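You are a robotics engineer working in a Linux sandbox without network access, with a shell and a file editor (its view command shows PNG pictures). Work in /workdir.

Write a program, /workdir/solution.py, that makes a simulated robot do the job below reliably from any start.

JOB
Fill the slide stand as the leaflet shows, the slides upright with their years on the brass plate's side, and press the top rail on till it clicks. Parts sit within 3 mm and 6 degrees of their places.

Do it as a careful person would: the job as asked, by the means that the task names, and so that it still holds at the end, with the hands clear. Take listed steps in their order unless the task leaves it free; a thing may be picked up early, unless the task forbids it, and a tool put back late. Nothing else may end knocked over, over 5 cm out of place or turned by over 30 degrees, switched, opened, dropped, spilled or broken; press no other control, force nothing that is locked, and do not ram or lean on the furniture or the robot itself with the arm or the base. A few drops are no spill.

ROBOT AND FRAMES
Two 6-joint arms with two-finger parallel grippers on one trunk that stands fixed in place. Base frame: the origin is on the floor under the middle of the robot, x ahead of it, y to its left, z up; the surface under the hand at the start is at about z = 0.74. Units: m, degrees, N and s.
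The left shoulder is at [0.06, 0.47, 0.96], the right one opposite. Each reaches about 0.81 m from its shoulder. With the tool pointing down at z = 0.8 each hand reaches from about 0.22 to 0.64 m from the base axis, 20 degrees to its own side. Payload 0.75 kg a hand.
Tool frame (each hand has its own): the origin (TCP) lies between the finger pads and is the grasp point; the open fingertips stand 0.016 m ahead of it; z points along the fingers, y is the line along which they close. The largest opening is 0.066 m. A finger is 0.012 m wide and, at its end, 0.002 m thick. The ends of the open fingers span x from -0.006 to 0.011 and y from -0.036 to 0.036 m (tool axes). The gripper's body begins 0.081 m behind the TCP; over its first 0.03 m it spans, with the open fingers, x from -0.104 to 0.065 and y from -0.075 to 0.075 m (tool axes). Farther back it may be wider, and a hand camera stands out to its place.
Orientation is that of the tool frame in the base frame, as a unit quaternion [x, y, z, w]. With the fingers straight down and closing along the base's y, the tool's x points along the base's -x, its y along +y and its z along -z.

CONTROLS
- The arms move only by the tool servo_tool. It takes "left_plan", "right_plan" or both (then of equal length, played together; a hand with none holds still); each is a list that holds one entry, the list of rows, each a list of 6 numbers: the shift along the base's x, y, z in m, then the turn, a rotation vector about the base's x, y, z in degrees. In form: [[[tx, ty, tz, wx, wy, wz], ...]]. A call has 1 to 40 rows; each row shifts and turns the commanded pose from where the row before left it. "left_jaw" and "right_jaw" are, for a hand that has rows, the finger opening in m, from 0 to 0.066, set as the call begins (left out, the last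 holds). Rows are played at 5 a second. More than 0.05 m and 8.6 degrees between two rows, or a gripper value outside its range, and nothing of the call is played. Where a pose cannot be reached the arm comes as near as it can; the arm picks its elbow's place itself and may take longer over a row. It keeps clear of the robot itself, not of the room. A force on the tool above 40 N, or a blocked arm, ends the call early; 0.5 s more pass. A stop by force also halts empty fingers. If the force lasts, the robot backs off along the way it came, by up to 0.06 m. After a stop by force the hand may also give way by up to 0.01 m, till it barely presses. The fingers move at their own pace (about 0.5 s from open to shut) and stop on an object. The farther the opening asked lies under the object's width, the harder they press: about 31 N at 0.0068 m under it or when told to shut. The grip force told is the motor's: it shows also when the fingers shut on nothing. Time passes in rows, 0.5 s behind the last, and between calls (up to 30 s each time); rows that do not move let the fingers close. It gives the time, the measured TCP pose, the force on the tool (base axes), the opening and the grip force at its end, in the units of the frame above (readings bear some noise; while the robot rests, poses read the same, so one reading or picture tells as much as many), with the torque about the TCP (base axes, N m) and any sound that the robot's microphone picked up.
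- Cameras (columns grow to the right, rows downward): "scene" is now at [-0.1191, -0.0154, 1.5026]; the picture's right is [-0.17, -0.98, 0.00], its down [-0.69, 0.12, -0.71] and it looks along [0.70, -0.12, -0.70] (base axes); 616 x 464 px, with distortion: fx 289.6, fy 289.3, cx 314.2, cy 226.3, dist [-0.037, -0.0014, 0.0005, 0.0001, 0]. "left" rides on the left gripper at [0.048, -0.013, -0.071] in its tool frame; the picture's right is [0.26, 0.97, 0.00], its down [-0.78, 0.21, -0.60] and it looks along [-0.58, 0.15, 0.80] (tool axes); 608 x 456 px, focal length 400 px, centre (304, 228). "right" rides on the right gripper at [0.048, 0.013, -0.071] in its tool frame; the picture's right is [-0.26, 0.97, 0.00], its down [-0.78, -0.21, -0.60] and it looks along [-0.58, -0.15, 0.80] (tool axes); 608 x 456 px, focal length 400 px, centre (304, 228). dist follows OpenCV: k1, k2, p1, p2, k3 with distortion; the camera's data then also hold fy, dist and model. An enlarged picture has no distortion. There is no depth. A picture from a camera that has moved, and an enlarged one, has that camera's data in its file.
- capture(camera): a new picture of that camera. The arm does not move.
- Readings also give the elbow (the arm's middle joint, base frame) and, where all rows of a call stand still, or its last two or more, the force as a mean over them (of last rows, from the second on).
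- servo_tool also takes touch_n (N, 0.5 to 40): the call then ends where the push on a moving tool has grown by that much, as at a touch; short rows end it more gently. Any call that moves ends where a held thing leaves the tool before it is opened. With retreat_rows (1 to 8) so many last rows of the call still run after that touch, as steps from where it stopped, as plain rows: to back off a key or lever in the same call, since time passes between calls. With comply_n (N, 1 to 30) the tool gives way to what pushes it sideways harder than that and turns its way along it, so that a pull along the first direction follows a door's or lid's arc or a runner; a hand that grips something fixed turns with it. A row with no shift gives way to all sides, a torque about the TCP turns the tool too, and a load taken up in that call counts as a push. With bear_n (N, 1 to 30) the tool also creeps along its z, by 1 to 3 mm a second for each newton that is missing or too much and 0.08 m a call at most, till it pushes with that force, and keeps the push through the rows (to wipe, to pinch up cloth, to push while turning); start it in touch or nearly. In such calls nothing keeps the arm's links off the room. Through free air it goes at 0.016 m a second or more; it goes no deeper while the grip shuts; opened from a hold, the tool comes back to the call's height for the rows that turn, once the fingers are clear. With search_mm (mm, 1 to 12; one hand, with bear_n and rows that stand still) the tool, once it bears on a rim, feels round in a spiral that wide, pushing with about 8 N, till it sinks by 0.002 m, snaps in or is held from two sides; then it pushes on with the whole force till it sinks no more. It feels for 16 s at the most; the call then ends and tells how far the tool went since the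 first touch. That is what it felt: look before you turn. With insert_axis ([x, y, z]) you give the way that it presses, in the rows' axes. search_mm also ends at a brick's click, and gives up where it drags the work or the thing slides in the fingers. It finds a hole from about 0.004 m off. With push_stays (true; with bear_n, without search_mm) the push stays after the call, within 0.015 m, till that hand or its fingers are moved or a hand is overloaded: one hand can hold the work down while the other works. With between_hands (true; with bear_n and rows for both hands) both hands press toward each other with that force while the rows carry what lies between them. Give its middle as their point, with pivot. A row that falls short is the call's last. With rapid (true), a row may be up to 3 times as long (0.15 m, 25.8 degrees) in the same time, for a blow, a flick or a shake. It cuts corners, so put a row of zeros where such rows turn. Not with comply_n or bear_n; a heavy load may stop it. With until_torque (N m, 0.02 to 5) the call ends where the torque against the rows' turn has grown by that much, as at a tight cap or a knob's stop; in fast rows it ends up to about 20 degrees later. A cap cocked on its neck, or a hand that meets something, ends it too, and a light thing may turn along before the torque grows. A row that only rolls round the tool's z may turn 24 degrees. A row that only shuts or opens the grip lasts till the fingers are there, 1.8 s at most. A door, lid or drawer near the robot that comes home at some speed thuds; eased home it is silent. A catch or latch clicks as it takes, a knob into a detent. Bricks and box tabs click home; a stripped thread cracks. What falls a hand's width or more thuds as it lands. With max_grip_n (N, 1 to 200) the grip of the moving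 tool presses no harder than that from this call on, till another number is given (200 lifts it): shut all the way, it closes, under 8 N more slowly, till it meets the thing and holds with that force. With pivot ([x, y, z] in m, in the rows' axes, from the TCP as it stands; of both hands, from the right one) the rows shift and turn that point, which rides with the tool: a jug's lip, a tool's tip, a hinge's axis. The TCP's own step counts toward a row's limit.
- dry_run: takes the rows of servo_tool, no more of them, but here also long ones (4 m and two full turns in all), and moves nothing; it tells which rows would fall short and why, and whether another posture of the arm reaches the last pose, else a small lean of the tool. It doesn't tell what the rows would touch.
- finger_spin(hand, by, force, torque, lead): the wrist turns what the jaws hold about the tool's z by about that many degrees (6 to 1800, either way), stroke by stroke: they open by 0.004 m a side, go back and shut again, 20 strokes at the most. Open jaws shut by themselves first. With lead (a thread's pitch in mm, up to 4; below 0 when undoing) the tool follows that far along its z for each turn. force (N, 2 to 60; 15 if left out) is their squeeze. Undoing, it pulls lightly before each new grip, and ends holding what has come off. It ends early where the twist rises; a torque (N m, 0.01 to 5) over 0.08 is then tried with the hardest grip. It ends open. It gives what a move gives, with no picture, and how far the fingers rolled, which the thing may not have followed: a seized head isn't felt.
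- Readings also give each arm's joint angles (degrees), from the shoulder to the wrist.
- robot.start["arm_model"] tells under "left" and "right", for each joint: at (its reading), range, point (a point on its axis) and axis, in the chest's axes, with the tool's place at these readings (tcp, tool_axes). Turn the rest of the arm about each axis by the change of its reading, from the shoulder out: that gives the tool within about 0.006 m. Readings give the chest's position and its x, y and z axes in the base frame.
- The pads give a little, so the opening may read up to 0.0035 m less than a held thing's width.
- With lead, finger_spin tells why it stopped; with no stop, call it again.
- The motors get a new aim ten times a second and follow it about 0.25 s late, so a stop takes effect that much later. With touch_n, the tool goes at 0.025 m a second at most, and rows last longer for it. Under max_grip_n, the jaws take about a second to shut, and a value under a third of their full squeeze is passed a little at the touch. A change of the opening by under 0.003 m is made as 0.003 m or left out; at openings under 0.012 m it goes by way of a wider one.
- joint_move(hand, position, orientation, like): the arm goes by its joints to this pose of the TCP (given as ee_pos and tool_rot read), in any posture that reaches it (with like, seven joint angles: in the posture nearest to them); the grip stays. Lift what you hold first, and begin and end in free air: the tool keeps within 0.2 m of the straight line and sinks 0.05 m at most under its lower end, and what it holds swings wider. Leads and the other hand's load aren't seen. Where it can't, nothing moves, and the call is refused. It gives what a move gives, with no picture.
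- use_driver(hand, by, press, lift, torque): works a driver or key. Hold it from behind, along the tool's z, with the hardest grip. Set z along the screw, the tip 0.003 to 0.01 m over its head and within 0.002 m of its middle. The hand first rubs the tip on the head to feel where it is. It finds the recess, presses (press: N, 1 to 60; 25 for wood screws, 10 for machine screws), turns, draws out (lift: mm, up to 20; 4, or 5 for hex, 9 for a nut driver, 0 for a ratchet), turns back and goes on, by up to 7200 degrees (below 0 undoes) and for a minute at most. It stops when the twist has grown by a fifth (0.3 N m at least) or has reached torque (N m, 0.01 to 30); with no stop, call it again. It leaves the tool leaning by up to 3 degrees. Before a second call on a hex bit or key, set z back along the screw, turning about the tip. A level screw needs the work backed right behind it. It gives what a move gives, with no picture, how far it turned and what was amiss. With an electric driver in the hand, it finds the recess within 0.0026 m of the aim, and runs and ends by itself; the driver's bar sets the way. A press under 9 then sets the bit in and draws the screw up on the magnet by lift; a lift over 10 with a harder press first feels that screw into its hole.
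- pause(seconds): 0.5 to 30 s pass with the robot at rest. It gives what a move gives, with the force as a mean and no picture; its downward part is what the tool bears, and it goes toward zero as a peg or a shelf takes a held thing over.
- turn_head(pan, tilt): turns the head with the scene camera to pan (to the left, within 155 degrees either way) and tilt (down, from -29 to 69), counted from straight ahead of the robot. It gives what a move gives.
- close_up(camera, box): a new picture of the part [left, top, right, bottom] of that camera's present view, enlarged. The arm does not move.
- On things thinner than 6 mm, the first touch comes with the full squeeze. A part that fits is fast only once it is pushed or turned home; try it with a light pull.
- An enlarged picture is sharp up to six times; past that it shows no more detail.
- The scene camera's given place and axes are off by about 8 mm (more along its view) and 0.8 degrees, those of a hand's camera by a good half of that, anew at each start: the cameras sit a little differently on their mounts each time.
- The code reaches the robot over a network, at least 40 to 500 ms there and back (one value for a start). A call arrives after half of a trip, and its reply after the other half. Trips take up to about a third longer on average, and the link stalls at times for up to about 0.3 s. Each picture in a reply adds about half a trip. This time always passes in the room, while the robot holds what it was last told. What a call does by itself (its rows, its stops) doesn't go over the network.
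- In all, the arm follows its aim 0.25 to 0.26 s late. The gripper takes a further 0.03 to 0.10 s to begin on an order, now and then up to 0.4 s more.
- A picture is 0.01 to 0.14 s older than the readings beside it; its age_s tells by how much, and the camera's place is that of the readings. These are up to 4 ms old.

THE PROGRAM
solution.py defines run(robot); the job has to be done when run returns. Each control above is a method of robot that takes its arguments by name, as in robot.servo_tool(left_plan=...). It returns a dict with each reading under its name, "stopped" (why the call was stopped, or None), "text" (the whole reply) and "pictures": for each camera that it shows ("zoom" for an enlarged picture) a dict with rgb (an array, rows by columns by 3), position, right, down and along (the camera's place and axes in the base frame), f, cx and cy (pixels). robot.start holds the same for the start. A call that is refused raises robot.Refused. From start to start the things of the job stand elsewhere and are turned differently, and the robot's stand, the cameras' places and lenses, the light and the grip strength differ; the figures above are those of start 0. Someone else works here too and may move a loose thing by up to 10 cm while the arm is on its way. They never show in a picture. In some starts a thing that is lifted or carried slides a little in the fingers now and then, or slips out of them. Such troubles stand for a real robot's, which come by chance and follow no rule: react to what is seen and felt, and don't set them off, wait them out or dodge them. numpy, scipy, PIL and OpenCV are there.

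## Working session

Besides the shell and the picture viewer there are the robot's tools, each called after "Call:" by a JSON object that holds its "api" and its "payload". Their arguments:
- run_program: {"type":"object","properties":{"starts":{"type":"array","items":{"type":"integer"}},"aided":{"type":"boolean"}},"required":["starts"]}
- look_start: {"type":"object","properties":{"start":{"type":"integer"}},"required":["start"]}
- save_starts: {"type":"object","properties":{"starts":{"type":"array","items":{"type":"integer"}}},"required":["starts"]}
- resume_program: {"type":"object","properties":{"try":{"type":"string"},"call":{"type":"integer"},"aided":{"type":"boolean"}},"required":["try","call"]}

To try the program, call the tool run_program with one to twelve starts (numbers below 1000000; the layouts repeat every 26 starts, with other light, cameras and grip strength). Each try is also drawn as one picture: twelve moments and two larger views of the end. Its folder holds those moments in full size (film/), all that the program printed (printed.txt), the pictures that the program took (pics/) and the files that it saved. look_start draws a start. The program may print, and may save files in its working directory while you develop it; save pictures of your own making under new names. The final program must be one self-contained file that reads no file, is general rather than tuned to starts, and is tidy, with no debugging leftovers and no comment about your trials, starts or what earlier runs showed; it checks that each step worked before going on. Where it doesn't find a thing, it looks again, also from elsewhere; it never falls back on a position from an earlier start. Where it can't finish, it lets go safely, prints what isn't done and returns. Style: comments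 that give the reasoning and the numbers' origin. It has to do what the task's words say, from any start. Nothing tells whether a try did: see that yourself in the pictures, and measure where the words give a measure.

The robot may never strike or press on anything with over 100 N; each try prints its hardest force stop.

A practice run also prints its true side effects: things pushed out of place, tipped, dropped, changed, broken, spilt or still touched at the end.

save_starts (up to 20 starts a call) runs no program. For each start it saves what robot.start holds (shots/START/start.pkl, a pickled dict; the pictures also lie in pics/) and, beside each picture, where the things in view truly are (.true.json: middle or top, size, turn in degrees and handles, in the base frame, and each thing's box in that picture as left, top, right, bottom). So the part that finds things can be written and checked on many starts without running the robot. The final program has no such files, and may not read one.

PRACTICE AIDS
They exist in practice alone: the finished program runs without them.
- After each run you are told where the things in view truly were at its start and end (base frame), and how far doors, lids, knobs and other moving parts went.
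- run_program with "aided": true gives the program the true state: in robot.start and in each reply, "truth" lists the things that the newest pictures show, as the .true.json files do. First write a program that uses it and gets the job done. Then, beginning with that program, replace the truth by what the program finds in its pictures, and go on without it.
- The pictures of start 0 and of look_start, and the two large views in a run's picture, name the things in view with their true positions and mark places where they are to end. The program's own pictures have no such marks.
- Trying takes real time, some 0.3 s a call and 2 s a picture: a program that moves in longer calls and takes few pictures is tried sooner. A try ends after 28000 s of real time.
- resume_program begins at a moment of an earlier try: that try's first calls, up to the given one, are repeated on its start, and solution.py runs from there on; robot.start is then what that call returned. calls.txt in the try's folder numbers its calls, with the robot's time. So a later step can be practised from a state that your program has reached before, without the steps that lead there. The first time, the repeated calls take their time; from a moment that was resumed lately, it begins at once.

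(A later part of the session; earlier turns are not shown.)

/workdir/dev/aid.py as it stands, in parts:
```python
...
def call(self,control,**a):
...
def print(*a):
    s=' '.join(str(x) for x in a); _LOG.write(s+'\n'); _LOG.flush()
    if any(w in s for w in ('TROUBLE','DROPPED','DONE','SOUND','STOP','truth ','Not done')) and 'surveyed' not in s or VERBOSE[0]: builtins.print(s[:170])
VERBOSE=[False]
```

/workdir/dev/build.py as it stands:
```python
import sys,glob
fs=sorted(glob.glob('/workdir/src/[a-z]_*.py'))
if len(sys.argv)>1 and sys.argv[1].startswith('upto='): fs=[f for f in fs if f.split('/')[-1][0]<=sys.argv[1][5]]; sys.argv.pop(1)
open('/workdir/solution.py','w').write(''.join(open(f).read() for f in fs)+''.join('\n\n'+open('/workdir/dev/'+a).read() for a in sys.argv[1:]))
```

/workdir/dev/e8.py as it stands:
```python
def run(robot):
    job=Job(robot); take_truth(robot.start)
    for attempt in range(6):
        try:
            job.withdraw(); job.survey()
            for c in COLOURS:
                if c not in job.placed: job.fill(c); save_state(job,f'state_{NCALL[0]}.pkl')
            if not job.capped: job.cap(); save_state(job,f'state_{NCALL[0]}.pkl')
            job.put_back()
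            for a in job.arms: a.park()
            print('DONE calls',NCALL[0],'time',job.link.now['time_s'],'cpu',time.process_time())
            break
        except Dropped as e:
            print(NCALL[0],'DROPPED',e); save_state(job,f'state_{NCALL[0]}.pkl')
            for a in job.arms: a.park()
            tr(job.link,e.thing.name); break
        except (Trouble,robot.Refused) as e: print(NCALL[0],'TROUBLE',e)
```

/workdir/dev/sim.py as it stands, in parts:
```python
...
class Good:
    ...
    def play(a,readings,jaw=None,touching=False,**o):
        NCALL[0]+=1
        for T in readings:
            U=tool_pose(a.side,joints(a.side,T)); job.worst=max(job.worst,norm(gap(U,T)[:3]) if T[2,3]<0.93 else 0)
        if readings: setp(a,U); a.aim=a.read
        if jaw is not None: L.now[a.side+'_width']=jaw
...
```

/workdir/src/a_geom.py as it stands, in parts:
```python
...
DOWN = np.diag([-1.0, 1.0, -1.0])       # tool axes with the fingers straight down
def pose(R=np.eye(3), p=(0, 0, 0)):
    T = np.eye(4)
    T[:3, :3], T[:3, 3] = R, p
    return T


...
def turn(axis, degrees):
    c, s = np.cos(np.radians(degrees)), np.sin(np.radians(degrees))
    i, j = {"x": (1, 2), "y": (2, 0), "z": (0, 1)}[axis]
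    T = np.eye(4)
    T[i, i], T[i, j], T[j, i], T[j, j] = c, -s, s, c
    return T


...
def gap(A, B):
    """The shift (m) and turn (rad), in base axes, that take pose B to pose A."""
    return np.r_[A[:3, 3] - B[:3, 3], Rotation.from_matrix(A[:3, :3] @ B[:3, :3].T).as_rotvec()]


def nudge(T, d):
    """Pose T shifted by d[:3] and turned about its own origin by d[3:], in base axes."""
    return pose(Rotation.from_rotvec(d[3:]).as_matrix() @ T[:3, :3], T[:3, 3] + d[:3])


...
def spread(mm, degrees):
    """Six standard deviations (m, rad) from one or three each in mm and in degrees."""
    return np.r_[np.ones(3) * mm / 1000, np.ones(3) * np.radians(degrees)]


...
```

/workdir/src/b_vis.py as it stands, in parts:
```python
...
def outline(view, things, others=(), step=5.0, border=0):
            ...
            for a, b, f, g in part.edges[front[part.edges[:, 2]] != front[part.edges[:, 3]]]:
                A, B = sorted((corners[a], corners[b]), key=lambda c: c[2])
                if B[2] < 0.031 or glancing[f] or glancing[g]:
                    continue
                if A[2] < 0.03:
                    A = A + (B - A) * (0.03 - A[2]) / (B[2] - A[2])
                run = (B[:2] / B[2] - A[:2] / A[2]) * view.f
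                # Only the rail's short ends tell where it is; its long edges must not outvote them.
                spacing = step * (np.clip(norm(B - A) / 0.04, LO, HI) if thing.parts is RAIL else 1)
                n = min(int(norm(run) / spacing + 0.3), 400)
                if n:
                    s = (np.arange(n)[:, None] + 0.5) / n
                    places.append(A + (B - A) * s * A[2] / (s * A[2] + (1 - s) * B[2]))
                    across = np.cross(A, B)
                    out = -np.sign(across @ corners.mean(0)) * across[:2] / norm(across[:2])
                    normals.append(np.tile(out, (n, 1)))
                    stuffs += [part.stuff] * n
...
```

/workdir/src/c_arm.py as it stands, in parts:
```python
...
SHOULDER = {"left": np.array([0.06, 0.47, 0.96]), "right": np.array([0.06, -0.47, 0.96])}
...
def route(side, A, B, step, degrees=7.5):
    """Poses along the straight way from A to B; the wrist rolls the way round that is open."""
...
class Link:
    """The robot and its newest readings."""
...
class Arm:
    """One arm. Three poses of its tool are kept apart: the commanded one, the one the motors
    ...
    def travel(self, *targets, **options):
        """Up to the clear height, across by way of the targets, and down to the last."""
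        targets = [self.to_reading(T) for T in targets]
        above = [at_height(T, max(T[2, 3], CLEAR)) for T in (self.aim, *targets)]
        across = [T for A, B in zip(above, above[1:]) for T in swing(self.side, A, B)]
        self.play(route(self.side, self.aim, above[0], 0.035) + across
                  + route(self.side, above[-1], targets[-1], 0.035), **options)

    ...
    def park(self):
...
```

```bash
cd /workdir/dev; sed -i 's/np.clip(norm(B - A) \/ 0.04, LO, HI)/np.clip(norm(B - A) \/ 0.04, 0.35, 3.5)/; /^LO,HI=/d' ../src/b_vis.py
cat > e11.py <<'E'
def run(robot):
    VERBOSE[0]=True
    link=Link(robot); arms=[Arm(link,s) for s in SHOULDER]
    for a in arms: a.park()
    a=arms[0]; T=pose(DOWN,(0.33,0.02,0.95))@turn('z',60); a.travel(T); rng=np.random.default_rng(1)
    for k in range(12):
        d=rng.normal(size=6)*spread(4,1)
        before=a.read; want=nudge(a.aim,d)
        a.play(route(a.side,a.aim,want,0.012)); r0=a.read; out=[]
        for _ in range(4):
            link.call('pause',seconds=0.5); out.append((1e3*gap(a.read,r0)[:3]).round(1).tolist())
        print('step',(d[:3]*1e3).round().tolist(),'miss',(1e3*gap(r0,want)[:3]).round(1).tolist(),'then',*out)
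        a.aim=a.read
E
python3 build.py aid.py e11.py
```

```text
(no output)
```

Call:
{"api": "run_program", "payload": {"starts": [111], "aided": true}}

```text
start 111: the program ran to its end; ended at 96 s after 63 calls; force stops 0; side effects: none; picture: runs/020_start111/film.png
truly, at the start (base frame, m): slide stand middle [0.576, 0.053, 0.806], turned -107.0 degrees; red framed slide middle [0.456, -0.248, 0.773], turned -59.0 degrees; yellow framed slide middle [0.575, 0.318, 0.773], turned -112.0 degrees; blue framed slide middle [0.525, 0.38, 0.773], turned -112.0 degrees; green framed slide middle [0.497, -0.18, 0.773], turned -59.0 degrees; white framed slide middle [0.417, -0.183, 0.773], turned -59.0 degrees; purple framed slide middle [0.496, 0.309, 0.773], turned -112.0 degrees; top rail middle [0.391, 0.167, 0.749], turned 114.0 degrees; slide holder middle [0.467, -0.198, 0.749], turned -59.0 degrees; slide holder middle [0.543, 0.332, 0.749], turned -112.0 degrees
truly, at the end (base frame, m): slide stand middle [0.576, 0.053, 0.806], turned -107.0 degrees; red framed slide middle [0.456, -0.248, 0.773], turned -59.0 degrees; yellow framed slide middle [0.575, 0.318, 0.773], turned -112.0 degrees; blue framed slide middle [0.525, 0.38, 0.773], turned -112.0 degrees; green framed slide middle [0.497, -0.18, 0.773], turned -59.0 degrees; white framed slide middle [0.417, -0.183, 0.773], turned -59.0 degrees; purple framed slide middle [0.496, 0.309, 0.773], turned -112.0 degrees; top rail middle [0.391, 0.167, 0.749], turned 114.0 degrees; slide holder middle [0.467, -0.198, 0.749], turned -59.0 degrees; slide holder middle [0.543, 0.332, 0.749], turned -112.0 degrees
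step [1.0, 3.0, 1.0] miss [1.4, 1.9, -2.2] then [-0.1, 0.1, 0.0] [-0.2, 0.2, 0.2] [-0.2, 0.3, 0.4] [-0.2, 0.4, 0.9]
step [-2.0, 2.0, 1.0] miss [0.4, 0.7, -0.2] then [-0.3, 1.0, 0.2] [-0.3, 1.0, 0.5] [-0.4, 1.0, 0.9] [-0.4, 1.0, 1.2]
step [-3.0, -1.0, -2.0] miss [1.3, 1.9, 0.0] then [-1.4, 0.0, -0.5] [-1.5, 0.0, -0.6] [-1.5, 0.0, -0.7] [-1.5, -0.1, -0.8]
step [-3.0, -1.0, 0.0] miss [0.0, 0.1, -0.2] then [-1.0, -1.0, 0.1] [-0.9, -1.1, 0.1] [-0.9, -1.2, 0.2] [-0.8, -1.3, 0.2]
step [-11.0, -8.0, -1.0] miss [-0.2, -2.0, 0.5] then [-0.1, 0.0, -0.3] [-0.4, 0.2, -0.5] [-0.4, 0.2, -0.8] [-0.5, 0.2, -1.0]
step [8.0, -4.0, -2.0] miss [-2.2, -0.3, -0.7] then [0.8, 0.4, -0.3] [0.9, 0.3, -0.2] [1.1, 0.2, -0.2] [1.2, 0.1, -0.2]
step [-2.0, -7.0, 1.0] miss [0.2, 0.2, -0.9] then [0.4, 0.0, 0.1] [0.5, -0.2, 0.1] [0.5, -0.3, 0.2] [0.6, -0.3, 0.2]
step [-0.0, -4.0, -0.0] miss [1.9, 0.1, -1.0] then [0.0, -0.2, 0.1] [0.0, -0.3, 0.2] [-0.2, -0.7, 0.2] [-0.2, -0.8, 0.2]
step [2.0, 4.0, 1.0] miss [-0.2, -1.7, -0.7] then [-0.1, 0.1, 0.4] [0.1, 0.2, 0.6] [0.1, 0.3, 0.9] [0.0, 0.4, 1.1]
step [4.0, -4.0, 4.0] miss [0.7, 1.7, 0.4] then [-0.5, -0.5, 0.0] [-0.5, -0.8, 0.0] [-0.5, -1.0, 0.0] [-0.5, -1.1, 0.0]
step [0.0, 1.0, -4.0] miss [-2.0, -2.2, 0.3] then [0.1, 0.1, 0.2] [0.1, 0.2, 0.5] [0.2, 0.5, 0.6] [0.2, 0.6, 0.8]
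step [1.0, 3.0, -7.0] miss [-0.2, 0.3, 1.1] then [-0.1, 0.1, -0.4] [-0.1, 0.1, -0.7] [-0.2, 0.2, -1.1] [0.0, 0.4, -1.6]
```

```bash
cd /workdir/dev; sed -i 's/a.play(route(a.side,a.aim,want,0.012)); r0=a.read; out=\[\]/a.play(route(a.side,a.aim,want,0.012)); r1=a.read; a.relax(); r0=a.read; out=[(1e3*gap(r0,r1)[:3]).round(1).tolist()]/; s/for _ in range(4):/for _ in range(2):/; s/seconds=0.5/seconds=2.5/; s/range(12)/range(10)/' e11.py; python3 build.py aid.py e11.py
```

```text
(no output)
```

Call:
{"api": "run_program", "payload": {"starts": [111,108], "aided": true}}

```text
start 111: the program ran to its end; ended at 106 s after 43 calls; force stops 0; side effects: none; picture: runs/021_start111/film.png
truly, at the start (base frame, m): slide stand middle [0.576, 0.053, 0.806], turned -107.0 degrees; red framed slide middle [0.456, -0.248, 0.773], turned -59.0 degrees; yellow framed slide middle [0.575, 0.318, 0.773], turned -112.0 degrees; blue framed slide middle [0.525, 0.38, 0.773], turned -112.0 degrees; green framed slide middle [0.497, -0.18, 0.773], turned -59.0 degrees; white framed slide middle [0.417, -0.183, 0.773], turned -59.0 degrees; purple framed slide middle [0.496, 0.309, 0.773], turned -112.0 degrees; top rail middle [0.391, 0.167, 0.749], turned 114.0 degrees; slide holder middle [0.467, -0.198, 0.749], turned -59.0 degrees; slide holder middle [0.543, 0.332, 0.749], turned -112.0 degrees
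truly, at the end (base frame, m): slide stand middle [0.576, 0.053, 0.806], turned -107.0 degrees; red framed slide middle [0.456, -0.248, 0.773], turned -59.0 degrees; yellow framed slide middle [0.575, 0.318, 0.773], turned -112.0 degrees; blue framed slide middle [0.525, 0.38, 0.773], turned -112.0 degrees; green framed slide middle [0.497, -0.18, 0.773], turned -59.0 degrees; white framed slide middle [0.417, -0.183, 0.773], turned -59.0 degrees; purple framed slide middle [0.496, 0.309, 0.773], turned -112.0 degrees; top rail middle [0.391, 0.167, 0.749], turned 114.0 degrees; slide holder middle [0.467, -0.198, 0.749], turned -59.0 degrees; slide holder middle [0.543, 0.332, 0.749], turned -112.0 degrees
step [1.0, 3.0, 1.0] miss [0.9, 0.5, -1.5] then [0.3, -0.5, 0.1] [0.0, 0.3, -0.1] [-0.1, 0.5, -0.1]
step [-2.0, 2.0, 1.0] miss [0.8, 1.6, -0.7] then [-0.2, 0.1, 0.0] [0.0, 0.1, 0.1] [-0.1, 0.1, 0.2]
step [-3.0, -1.0, -2.0] miss [-0.4, -0.4, 1.4] then [-0.3, 0.8, -0.8] [-0.2, -0.1, -0.8] [-0.4, 0.0, -0.8]
step [-3.0, -1.0, 0.0] miss [-1.0, 0.1, -2.0] then [0.2, -0.3, 0.2] [0.1, -0.1, 0.2] [0.2, -0.2, 0.3]
step [-11.0, -8.0, -1.0] miss [-0.7, -0.8, 1.0] then [-0.6, -0.3, 0.0] [0.1, -0.1, 0.3] [0.3, -0.2, 0.5]
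step [8.0, -4.0, -2.0] miss [-1.0, 0.2, -1.0] then [0.7, 0.3, 0.7] [0.1, -0.1, 0.1] [0.2, -0.1, 0.3]
step [-2.0, -7.0, 1.0] miss [2.6, 0.2, -0.1] then [0.3, -0.5, 0.4] [-0.1, 0.0, 0.4] [0.0, -0.1, 0.7]
step [-0.0, -4.0, -0.0] miss [0.4, -0.2, 0.5] then [0.0, -0.3, 0.4] [0.0, -0.2, 0.3] [0.0, -0.3, 0.5]
step [2.0, 4.0, 1.0] miss [0.0, -1.8, 0.1] then [0.1, 0.1, 0.2] [-0.1, 0.2, 0.1] [-0.1, 0.3, 0.2]
step [4.0, -4.0, 4.0] miss [1.1, 1.9, -0.2] then [-0.2, -0.6, 0.7] [0.2, -0.3, 0.6] [0.3, -0.5, 1.0]

start 108: the program ran to its end; ended at 104 s after 43 calls; force stops 0; side effects: none; picture: runs/021_start108/film.png
truly, at the start (base frame, m): slide stand middle [0.553, 0.074, 0.806], turned -93.0 degrees; red framed slide middle [0.541, -0.193, 0.773], turned -90.0 degrees; yellow framed slide middle [0.631, 0.322, 0.773], turned -86.0 degrees; blue framed slide middle [0.558, 0.354, 0.773], turned -86.0 degrees; green framed slide middle [0.611, -0.155, 0.773], turned -90.0 degrees; white framed slide middle [0.541, -0.117, 0.773], turned -90.0 degrees; purple framed slide middle [0.564, 0.278, 0.773], turned -86.0 degrees; top rail middle [0.398, 0.178, 0.749], turned 142.0 degrees; slide holder middle [0.576, -0.155, 0.749], turned -90.0 degrees; slide holder middle [0.596, 0.319, 0.749], turned -86.0 degrees
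truly, at the end (base frame, m): slide stand middle [0.553, 0.074, 0.806], turned -93.0 degrees; red framed slide middle [0.541, -0.193, 0.773], turned -90.0 degrees; yellow framed slide middle [0.631, 0.322, 0.773], turned -86.0 degrees; blue framed slide middle [0.558, 0.354, 0.773], turned -86.0 degrees; green framed slide middle [0.611, -0.155, 0.773], turned -90.0 degrees; white framed slide middle [0.541, -0.117, 0.773], turned -90.0 degrees; purple framed slide middle [0.564, 0.278, 0.773], turned -86.0 degrees; top rail middle [0.398, 0.178, 0.749], turned 142.0 degrees; slide holder middle [0.576, -0.155, 0.749], turned -90.0 degrees
step [1.0, 3.0, 1.0] miss [0.4, 2.9, -1.2] then [-0.8, 1.0, -0.8] [0.5, -0.2, 1.1] [0.7, -0.3, 1.6]
step [-2.0, 2.0, 1.0] miss [-0.1, 1.8, -0.3] then [-0.5, 0.2, 1.2] [0.5, -0.3, 1.0] [0.7, -0.7, 1.6]
step [-3.0, -1.0, -2.0] miss [1.3, -0.1, 2.9] then [0.1, 0.0, 0.5] [-0.1, -0.5, 0.1] [-0.1, -0.7, 0.4]
step [-3.0, -1.0, 0.0] miss [-0.1, -1.9, -0.2] then [-0.1, 0.1, 0.0] [-0.1, -0.1, 0.4] [-0.4, -0.2, 0.8]
step [-11.0, -8.0, -1.0] miss [-0.5, 0.9, -0.5] then [-0.1, 0.2, 0.1] [-0.1, -0.3, 0.7] [0.0, -0.4, 1.0]
step [8.0, -4.0, -2.0] miss [0.5, -1.7, 3.3] then [0.9, -0.8, 1.1] [-0.1, 0.1, -0.2] [-0.2, 0.2, -0.3]
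step [-2.0, -7.0, 1.0] miss [0.3, -0.5, -1.9] then [0.3, -0.4, -2.0] [-0.1, 0.2, 0.2] [-0.2, 0.2, 0.4]
step [-0.0, -4.0, -0.0] miss [1.6, 0.9, 0.8] then [0.3, -0.5, 0.5] [-0.1, 0.1, 0.1] [-0.2, 0.1, 0.2]
step [2.0, 4.0, 1.0] miss [0.1, -1.0, -2.5] then [-0.4, 0.4, -0.1] [0.0, 0.0, 0.3] [0.0, 0.0, 0.5]
step [4.0, -4.0, 4.0] miss [0.2, 1.1, 1.5] then [0.5, -0.5, 0.4] [-0.1, 0.1, -0.1] [-0.2, 0.2, -0.2]
```

```bash
cd /workdir; wc -l src/*.py dev/aid.py dev/e8.py; cat src/a_geom.py src/b_vis.py
```

```text
  164 src/a_geom.py
  299 src/b_vis.py
  323 src/c_arm.py
  139 src/d_plan.py
  174 src/e_scene.py
  518 src/f_job.py
   85 dev/aid.py
   17 dev/e8.py
 1719 total
import itertools
import re

import cv2
import numpy as np
from scipy.ndimage import uniform_filter1d
from scipy.optimize import linear_sum_assignment
from scipy.sparse import coo_matrix
from scipy.sparse.csgraph import dijkstra
from scipy.spatial import ConvexHull
from scipy.spatial.transform import Rotation

# --------------------------------------------------------------------------------------
# Poses (4 x 4 matrices, metres)
# --------------------------------------------------------------------------------------
inv = np.linalg.inv
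norm = np.linalg.norm
UP = np.array([0.0, 0.0, 1.0])
DOWN = np.diag([-1.0, 1.0, -1.0])       # tool axes with the fingers straight down


def pose(R=np.eye(3), p=(0, 0, 0)):
    T = np.eye(4)
    T[:3, :3], T[:3, 3] = R, p
    return T


def shift(x=0.0, y=0.0, z=0.0):
    return pose(p=(x, y, z))


def turn(axis, degrees):
    c, s = np.cos(np.radians(degrees)), np.sin(np.radians(degrees))
    i, j = {"x": (1, 2), "y": (2, 0), "z": (0, 1)}[axis]
    T = np.eye(4)
    T[i, i], T[i, j], T[j, i], T[j, j] = c, -s, s, c
    return T


def carry(T, points):
    return np.asarray(points) @ T[:3, :3].T + T[:3, 3]


def gap(A, B):
    """The shift (m) and turn (rad), in base axes, that take pose B to pose A."""
    return np.r_[A[:3, 3] - B[:3, 3], Rotation.from_matrix(A[:3, :3] @ B[:3, :3].T).as_rotvec()]


def nudge(T, d):
    """Pose T shifted by d[:3] and turned about its own origin by d[3:], in base axes."""
    return pose(Rotation.from_rotvec(d[3:]).as_matrix() @ T[:3, :3], T[:3, 3] + d[:3])


def yaw_of(T):
    return np.degrees(np.arctan2(T[..., 1, 0], T[..., 0, 0]))


def lean_of(T):
    return np.degrees(np.arccos(np.clip(T[2, 2], -1, 1)))


def wrap(degrees):
    return (degrees + 180) % 360 - 180


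def on_table(x, y, yaw):
    """The pose of something that lies on the table; arrays give an array of poses."""
    x, y, yaw = np.broadcast_arrays(x, y, np.radians(yaw))
    T = np.tile(shift(z=TABLE), x.shape + (1, 1))
    T[..., 0, 0], T[..., 0, 1], T[..., 0, 3] = np.cos(yaw), -np.sin(yaw), x
    T[..., 1, 0], T[..., 1, 1], T[..., 1, 3] = np.sin(yaw), np.cos(yaw), y
    return T


def flattened(T):
    return on_table(T[0, 3], T[1, 3], yaw_of(T))


def spread(mm, degrees):
    """Six standard deviations (m, rad) from one or three each in mm and in degrees."""
    return np.r_[np.ones(3) * mm / 1000, np.ones(3) * np.radians(degrees)]


# --------------------------------------------------------------------------------------
# The things, as unions of convex parts. Sizes were measured in enlarged pictures.
# --------------------------------------------------------------------------------------
TABLE = 0.74
BASE_TOP = 0.0217       # stand: top of the wooden base; origin under its middle, x along the
POST_TOP = 0.132        # row of posts, the brass plate on the -y side
PITCH = 0.0592          # from post to post
SIDE = 0.05             # slide: a square 3 mm thick; origin in its middle, the year on -y
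RAIL_TOP = 0.019        # rail: 200 x 21 mm, origin under its middle, open side down
RAIL_SKIRT = 0.0065     # so far the rail comes down over the posts; the last 2 mm take a push


class Part:
    """A convex solid with its faces (planes) and edges (two corners, two faces)."""

    def __init__(self, corners, stuff):
        self.corners, self.stuff = np.array(corners, float), stuff
        hull = ConvexHull(self.corners)
        planes, face = [], []
        for eq in hull.equations:
            same = [i for i, q in enumerate(planes) if np.abs(eq - q).max() < 1e-6]
            face.append(same[0] if same else len(planes))
            if not same:
                planes.append(eq)
        self.planes = np.array(planes)
        self.edges = np.array([[*np.delete(tri, k), face[i], face[near[k]]]
                               for i, (tri, near) in enumerate(zip(hull.simplices, hull.neighbors))
                               for k in range(3) if near[k] > i and face[near[k]] != face[i]])

    def hit(self, origin, rays):
        """How many ray lengths it is to the part, per ray (inf for a miss)."""
        slope = rays @ self.planes[:, :3].T
        slope[np.abs(slope) < 1e-12] = 1e-12
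        t = -(self.planes[:, :3] @ origin + self.planes[:, 3]) / slope
        enter = np.where(slope < 0, t, -np.inf).max(1)
        leave = np.where(slope > 0, t, np.inf).min(1)
        return np.where((enter < leave) & (leave > 0), enter, np.inf)


def block(x, y, z, stuff, radius=0.0):
    """A box of half sizes x and y between the heights z; bevels stand in for rounded edges."""
    cuts = radius * 0.586 * (1 - np.eye(3)) if radius else [(0, 0, 0)]
    y = y if isinstance(y, tuple) else (-y, y)
    return Part([(sx * (x - c[0]), Y - sy * c[1], Z - sz * c[2]) for sx in (-1, 1)
                 for sy, Y in zip((-1, 1), y) for sz, Z in zip((-1, 1), z) for c in cuts], stuff)


def stand_parts():
    parts = [block(0.12, 0.0448, (0.001, BASE_TOP), "wood", 0.0032)]
    for x in PITCH * np.array([-1.5, -0.5, 0.5, 1.5]):
        # An H in section: two cheeks 4 mm apart that flare to 8.4 mm, and a tapered web.
        cheek = [(0.002, BASE_TOP), (0.006, BASE_TOP), (0.006, POST_TOP), (0.0042, POST_TOP),
                 (0.002, POST_TOP - 0.0057)]
        web = [(0.0039, BASE_TOP), (0.0039, POST_TOP - 0.004), (0.0018, POST_TOP)]
        for s in (-1, 1):
            parts.append(Part([(x + a, s * y, z) for a in (-0.0069, 0.0069) for y, z in cheek], "black"))
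        parts.append(Part([(x + s * w, y, z) for s in (-1, 1) for y in (-0.002, 0.002) for w, z in web], "black"))
    return parts


def finger_parts(opening):
    """The two fingers in the tool frame: wedges from the tip to 64 mm behind the TCP."""
    tip = np.array([(x, y, 0.0168) for x in (-0.0018, 0.0082) for y in (0.0, 0.0017)])
    mid = np.array([(x, y, -0.02) for x in (-0.0148, 0.01555) for y in (0.0035, 0.0179)])
    wedge = np.vstack([tip, tip + 2.2 * (mid - tip)]) + [0, opening / 2, 0]
    return [Part(wedge * [1, s, 1], "finger") for s in (-1, 1)]


def slide_parts(colour):
    """The frame, and on each face the 35 x 23 mm picture, whose rim shows on any background."""
    return [block(SIDE / 2, 0.0015, (-SIDE / 2, SIDE / 2), colour)] + [
        block(0.0174, y, (-0.0113, 0.0114), "not " + colour) for y in ((-0.0016, -0.0015), (0.0015, 0.0016))]


STAND = stand_parts()
RAIL = [block(0.1, 0.0103, (RAIL_SKIRT, RAIL_TOP), "black", 0.0012), block(0.1, 0.0103, (0, RAIL_SKIRT), "black")]
HOLDER = [block(0.072, y, (0.008, 0.018), "wood") for y in ((-0.06, -0.037), (-0.033, 0.033), (0.037, 0.06))]
HOLDER.append(block(0.072, 0.06, (0, 0.008), "wood"))
SEATS = [shift(x, y, 0.008 + SIDE / 2) for x, y in ((-0.038, -0.035), (0.038, -0.035), (0, 0.035))]
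COLOURS = ("red", "yellow", "blue", "green", "white", "purple")
SLIDE = {c: slide_parts(c) for c in COLOURS}


class Thing:
    """Something on the table or in a hand, and where it is believed to be."""

    def __init__(self, name, parts, T, bulk=()):
        self.name, self.parts, self.T = name, parts, T
        self.bulk = bulk        # boxes to keep the hands out of: half length, half width, height


# --------------------------------------------------------------------------------------
# Seeing: the outline of a model is laid over the picture and pulled onto its edges
# --------------------------------------------------------------------------------------
# Hue of each frame as (log R/G, log B/G) against the white table, from enlarged pictures.
HUE = {"red": (0.95, -0.15), "yellow": (0.22, -1.35), "blue": (-0.35, 0.5),
       "green": (-0.5, -0.45), "purple": (0.32, 0.55), "white": (0.0, 0.0)}
WOOD_HUES = ((0.22, -0.36), (0.5, -0.42))       # the holders and the stand's base


def colour_cast(rgb):
    """The camera's hue for white, from a picture whose brighter half is mostly table."""
    log = np.log(rgb.reshape(-1, 3)[::7] + 6.0)
    light = log.mean(1)
    bright = log[light >= np.percentile(light, 60)]
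    return np.median(bright - bright[:, 1:2], axis=0)


class View:
    """One picture, without distortion, and the pose T of its camera."""

    def __init__(self, picture, cast, T=None):
        rgb, self.f = picture["rgb"], picture["f"]
        self.centre = np.array([picture["cx"], picture["cy"]]) - 0.5    # in array indices
        if picture.get("dist") is not None:
            K = np.array([[self.f, 0, picture["cx"]], [0, picture["fy"], picture["cy"]], [0, 0, 1]])
            square = K.copy()
            square[1, 1] = self.f
            rgb = cv2.undistort(rgb, K, np.asarray(picture["dist"], float), None, square)
        self.T = camera_pose(picture) if T is None else T
        self.size = np.array(rgb.shape[1::-1])
        self.rgb = cv2.GaussianBlur(rgb.astype(np.float32), (0, 0), 0.7)
        log = np.log(cv2.GaussianBlur(self.rgb, (0, 0), 0.7) + 6) - cast.astype(np.float32)
        self.light = log.mean(2)
        self.hue = log[..., [0, 2]] - log[..., 1:2]
        self.free = np.ones(rgb.shape[:2], np.uint8)                    # 0 where hidden
        self.likeness_of, self.edges_of = {}, {}

    def project(self, points):
        c = carry(inv(self.T), points)
        return c[..., :2] / np.maximum(c[..., 2:], 1e-3) * self.f + self.centre

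    def rays(self, pixels):
        flat = (np.asarray(pixels, float) - self.centre) / self.f
        return np.concatenate([flat, np.ones_like(flat[..., :1])], -1) @ self.T[:3, :3].T

    def hide(self, thing, margin=4):
        """Rules out the pixels that a thing in front of all others covers."""
        for part in thing.parts:
            hull = cv2.convexHull(self.project(carry(thing.T, part.corners)).clip(-9e3, 9e3).astype(np.int32))
            cv2.fillConvexPoly(self.free, hull, 0)
            cv2.polylines(self.free, [hull], True, 0, 2 * margin)
        self.edges_of = {}

    def at(self, image, pixels):
        """The image's values at pixels (any shape, ending in column, row)."""
        p = np.asarray(pixels, np.float32).reshape(len(pixels), -1, 2)
        out = cv2.remap(image, p[..., 0], p[..., 1], cv2.INTER_LINEAR, borderMode=cv2.BORDER_REPLICATE)
        return out.reshape(np.shape(pixels)[:-1] + image.shape[2:])

    def shows(self, pixels):
        inside = ((pixels > 3) & (pixels < self.size - 4)).all(-1)
        p = np.where(inside[..., None], pixels, 0).round().astype(int)
        return inside & (self.free[p[..., 1], p[..., 0]] > 0)

    def likeness(self, stuff):
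        """An image that is higher on that stuff than around it, by 1 or more at a clear edge."""
        if stuff not in self.likeness_of:
            if stuff in ("black", "finger"):
                image = -self.light / 0.35 - norm(self.hue, axis=2) / 0.4
            elif stuff.startswith("not "):
                image = -self.likeness(stuff[4:])
            elif stuff == "wood":
                image = (self.hue[..., 0] - self.hue[..., 1]) / 0.25
            else:
                image = -np.minimum(norm(self.hue - np.float32(HUE[stuff]), axis=2), 0.7) / 0.25
                if stuff == "white":
                    image = image + self.light / 0.7
            self.likeness_of[stuff] = image.astype(np.float32)
        return self.likeness_of[stuff]

    def edge_map(self, stuff, direction):
        """At a third of the size: how much each place speaks for (up to 0.65) or against
        (-0.35) an outline of that stuff which faces in one of 16 directions; 0 if hidden."""
        if (stuff, direction) not in self.edges_of:
            w, h = self.size // 3
            small = cv2.resize(self.likeness(stuff)[:3 * h, :3 * w], (w, h), interpolation=cv2.INTER_AREA)
            gx, gy = (cv2.Sobel(small, -1, a, 1 - a) / 4 for a in (1, 0))
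            steep = np.hypot(gx, gy) + 1e-6
            angle = direction * np.pi / 8
            facing = np.clip(-(gx * np.cos(angle) + gy * np.sin(angle)) / steep, 0, 1).astype(np.float32)
            free = cv2.erode(self.free, np.ones((5, 5)))[1:3 * h:3, 1:3 * w:3]
            votes = cv2.GaussianBlur(cv2.dilate(np.minimum(steep, 1) * facing ** 8 * free, None), (3, 3), 0)
            self.edges_of[stuff, direction] = np.pad((votes - 0.35) * free, 2 * SEARCH).astype(np.float32)
        return self.edges_of[stuff, direction]


SEARCH = 45     # thirds of pixels: 7 degrees and 15 mm at 0.15 m make some 130 pixels at worst


def camera_pose(picture):
    axes = np.array([picture["right"], picture["down"], picture["along"]], float).T
    return pose(Rotation.from_matrix(axes).as_matrix(), picture["position"])


def first_hit(view, things, rays):
    """Per ray from the camera: how many ray lengths to the first part, and that part's stuff."""
    best, stuff = np.full(len(rays), np.inf), np.full(len(rays), "", "U10")
    for thing in things:
        back = inv(thing.T)
        origin, local = carry(back, view.T[:3, 3]), rays @ back[:3, :3].T
        for part in thing.parts:
            t = part.hit(origin, local)
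            stuff[t < best] = part.stuff
            best = np.minimum(best, t)
    return best, stuff


def outline(view, things, others=(), step=5.0, border=0):
    """Points on the visible outline of things, every few pixels: their places, the picture
    directions that lead out of the thing there, and their stuff."""
    places, normals, stuffs = [np.zeros((0, 3))], [np.zeros((0, 2))], []
    for thing in things:
        to_camera = inv(view.T) @ thing.T
        eye = inv(to_camera)[:3, 3]
        for part in thing.parts:
            facing = part.planes[:, :3] @ eye + part.planes[:, 3]
            front, corners = facing > 0, carry(to_camera, part.corners)
            # Seen at a glancing angle, a varnished side mirrors the table and has no clear rim.
            glancing = front & (facing < 0.2 * norm(eye)) & (part.planes[:, 2] ** 2 < 0.01) & (part.stuff == "wood")
            for a, b, f, g in part.edges[front[part.edges[:, 2]] != front[part.edges[:, 3]]]:
                A, B = sorted((corners[a], corners[b]), key=lambda c: c[2])
                if B[2] < 0.031 or glancing[f] or glancing[g]:
                    continue
                if A[2] < 0.03:
                    A = A + (B - A) * (0.03 - A[2]) / (B[2] - A[2])
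                run = (B[:2] / B[2] - A[:2] / A[2]) * view.f
                # Only the rail's short ends tell where it is; its long edges must not outvote them.
                spacing = step * (np.clip(norm(B - A) / 0.04, 0.35, 3.5) if thing.parts is RAIL else 1)
                n = min(int(norm(run) / spacing + 0.3), 400)
                if n:
                    s = (np.arange(n)[:, None] + 0.5) / n
                    places.append(A + (B - A) * s * A[2] / (s * A[2] + (1 - s) * B[2]))
                    across = np.cross(A, B)
                    out = -np.sign(across @ corners.mean(0)) * across[:2] / norm(across[:2])
                    normals.append(np.tile(out, (n, 1)))
                    stuffs += [part.stuff] * n
    places, normals, stuffs = carry(view.T, np.vstack(places)), np.vstack(normals), np.array(stuffs, "U10")
    pixels = view.project(places)
    keep = ((pixels > -border) & (pixels < view.size + border)).all(1)
    places, normals, stuffs, pixels = places[keep], normals[keep], stuffs[keep], pixels[keep]
    scene, rays = [*things, *others], places - view.T[:3, 3]
    keep = first_hit(view, scene, rays)[0] > 1 - 0.0005 / norm(rays, axis=1)
    for beside in (1, 3):       # black on black, or wood on wood, makes no edge
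        keep &= first_hit(view, scene, view.rays(pixels + beside * normals))[1] != stuffs
    return places[keep], normals[keep], stuffs[keep]


def edge_offsets(view, pixels, normals, stuffs, reach):
    """How many pixels along its normal the best edge lies from each point (nan for none)."""
    s = np.arange(-reach - 2, reach + 2.1, 0.5)
    line = pixels[:, None] + s[:, None] * normals[:, None]
    along = normals[:, None, ::-1] * [1.5, -1.5]
    colour = sum(view.at(view.rgb, line + k * along) for k in (-1, 0, 1)) / 3
    step = norm(colour[:, 4:] - colour[:, :-4], axis=2)
    drop = np.zeros_like(step)
    for stuff in set(stuffs):
        like = view.at(view.likeness(stuff), line[stuffs == stuff])
        drop[stuffs == stuff] = like[:, :-4] - like[:, 4:]
    drop[stuffs == "white"] = np.maximum(drop[stuffs == "white"], 0.2)      # may be darker than the table
    s, line = s[2:-2], line[:, 2:-2]
    merit = np.minimum(drop, 1.5) * np.exp(-0.5 * (s / reach) ** 2) * (step > 6) * (drop > 0.12) * view.shows(line)
    merit[:, 1:-1] *= (step[:, 1:-1] >= step[:, 2:]) & (step[:, 1:-1] >= step[:, :-2])
    k = merit[:, 1:-1].argmax(1) + 1
    a, b, c = (step[np.arange(len(k)), k + i] for i in (-1, 0, 1))
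    offset = s[k] + 0.25 * (a - c) / np.minimum(a - 2 * b + c, -1e-6)       # top of the parabola
    return np.where(merit[np.arange(len(k)), k] > 0, offset, np.nan)


class Fit:
    """A rigid motion that brings things onto their edges in one or more views. The motion is
    reckoned in `frame`, where `sigma` says how far each of its six parts is expected to go."""

    def __init__(self, views, things, others, frame, sigma, start=np.zeros(6)):
        self.views, self.things, self.others = views, things, others
        self.frame, self.sigma, self.d = frame, sigma, np.array(start)
        self.points = self.agree = 0

    @property
    def motion(self):
        return self.frame @ nudge(np.eye(4), self.d) @ inv(self.frame)

    @property
    def share(self):
        return self.agree / max(self.points, 1)

    @property
    def score(self):
        return self.agree - 0.4 * self.points - 1.5 * np.sum((self.d / self.sigma) ** 2)

    def good(self, share=0.5, points=30):
        return self.share >= share and self.agree >= points

    def refine(self, reaches=(6, 4, 3, 2, 2)):
        for reach in reaches:
            moved = [Thing(t.name, t.parts, self.motion @ t.T) for t in self.things]
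            rows, offsets, self.points = [np.zeros((0, 6))], [np.zeros(0)], 0
            for view in self.views:
                places, normals, stuffs = outline(view, moved, self.others)
                pixels = view.project(places)
                shown = view.shows(pixels)
                if shown.any():
                    places, normals, pixels = places[shown], normals[shown], pixels[shown]
                    offsets.append(edge_offsets(view, pixels, normals, stuffs[shown], reach))
                    # pixels along the normal per metre of shift, and per radian of turn
                    depth = carry(inv(view.T), places)[:, 2:]
                    pull = np.c_[normals * view.f, -np.sum(normals * (pixels - view.centre), 1)] / depth
                    pull = pull @ view.T[:3, :3].T @ self.frame[:3, :3]
                    rows.append(np.c_[pull, np.cross(carry(inv(self.frame), places) - self.d[:3], pull)])
                    self.points += len(places)
            J, r = np.vstack(rows), np.concatenate(offsets)
            J, r = J[np.isfinite(r)], r[np.isfinite(r)]
            step, stiff = np.zeros(6), self.sigma ** -2.0
            for width in (reach, reach / 2, reach / 3, reach / 4):      # stray edges count less and less
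                weight = 1 / (1 + ((r - J @ step) / width) ** 2) ** 2 / (reach / 2) ** 2
                step = np.linalg.solve(J.T @ (J * weight[:, None]) + np.diag(stiff), J.T @ (weight * r) - stiff * self.d)
            self.d = gap(nudge(nudge(np.eye(4), self.d), step), np.eye(4))
            self.agree = int(np.sum(np.abs(r - J @ step) < 1.0))
        return self


def fit_near(views, things, others, frame, sigma):
    return Fit(views, things, others, frame, sigma).refine()


def fit_wide(view, things, others, frame, sigma, guesses=60):
    """Like fit_near, for things that may be far from where they are expected: outlines for
    many likely motions are slid over the picture, and the best matches are refined."""
    tried = [Fit([view], things, others, frame, sigma)]
    places, normals, stuffs = outline(view, things, others, step=7.0, border=60)
    if len(places) > 5:
        pick = np.linspace(0, len(places) - 1, min(len(places), 170)).astype(int)
        places, normals, stuffs = places[pick], normals[pick], stuffs[pick]
        maps = [view.edge_map(s, int(round(np.arctan2(n[1], n[0]) * 8 / np.pi)) % 16) for s, n in zip(stuffs, normals)]
        near = view.shows(view.project(places))
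        middle = places[near if near.sum() > 5 else slice(None)].mean(0)

        def seen(d, points):
            return view.project(carry(frame @ nudge(np.eye(4), d) @ inv(frame), points))

        # The likeliest motion for a given shift of the middle in the picture.
        J = np.array([seen(1e-4 * e, middle) - seen(np.zeros(6), middle) for e in np.eye(6)]).T * 1e4
        scatter = inv(J * sigma ** 2 @ J.T + np.eye(2))
        explain = (J * sigma ** 2).T @ scatter
        slid = 3.0 * (np.indices((2 * SEARCH + 1,) * 2)[::-1].transpose(1, 2, 0) - SEARCH)
        unlikely = np.einsum("yxi,ij,yxj->yx", slid, scatter, slid)
        limit = np.array(maps[0].shape[::-1]) - 2 * SEARCH - 1
        rng, found = np.random.default_rng(0), []
        for k in range(guesses):
            # Later guesses stay close to the best ones so far.
            around = sorted(found, key=lambda f: -f[0])[k % 4][1] if k >= guesses // 2 else np.zeros(6)
            d = rng.normal(size=6) * sigma * (0 if k == 0 else 0.5 if k >= guesses // 2 else 1)
            d = around + d - explain @ (J @ d)
            cells = ((seen(d, places) - 1) / 3).round().astype(int) + SEARCH
            votes = -0.7 * np.einsum("yxi,ij,yxj->yx", slid + J @ d, scatter, slid + J @ d) if k else -0.7 * unlikely
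            for image, (x, y) in zip(maps, cells):
                if 0 <= x <= limit[0] and 0 <= y <= limit[1]:
                    votes = votes + image[y:y + 2 * SEARCH + 1, x:x + 2 * SEARCH + 1]
            best = np.unravel_index(votes.argmax(), votes.shape)
            found.append((votes[best], d + explain @ slid[best]))
        for _, d in sorted(found, key=lambda f: -f[0]):
            if len(tried) < 5 and all(np.abs(seen(d, places) - seen(t.d, places)).max() > 9 for t in tried[1:]):
                tried.append(Fit([view], things, others, frame, sigma, d))
    return max((fit.refine((10, 7, 4, 3)) for fit in tried), key=lambda fit: fit.score).refine((3, 2, 2))


def slid_along(fit, bar):
    """The long edges of a bar fit anywhere along its length, and almost as well nearer to a camera
    or farther from it. Each of these ways is tried for a better fit of the ends."""
    for way in [bar[:3, 0]] + [bar[:3, 3] - view.T[:3, 3] for view in fit.views]:
        step = np.r_[fit.frame[:3, :3].T @ way / norm(way), 0, 0, 0]
        fit = max([fit] + [Fit(fit.views, fit.things, fit.others, fit.frame, fit.sigma, fit.d + step * s).refine((6, 4, 3, 2, 2))
                           for s in (-0.016, -0.008, 0, 0.008, 0.016)], key=lambda f: f.score)
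    return fit


def fit_either(view, things, others, frame, near, far):
    """The near fit if it is convincing, else the better of it and the wide one."""
    fit = fit_near([view], things, others, frame, near)
    return fit if fit.good(0.78) else max(fit, fit_wide(view, things, others, frame, far), key=lambda f: f.score)
```

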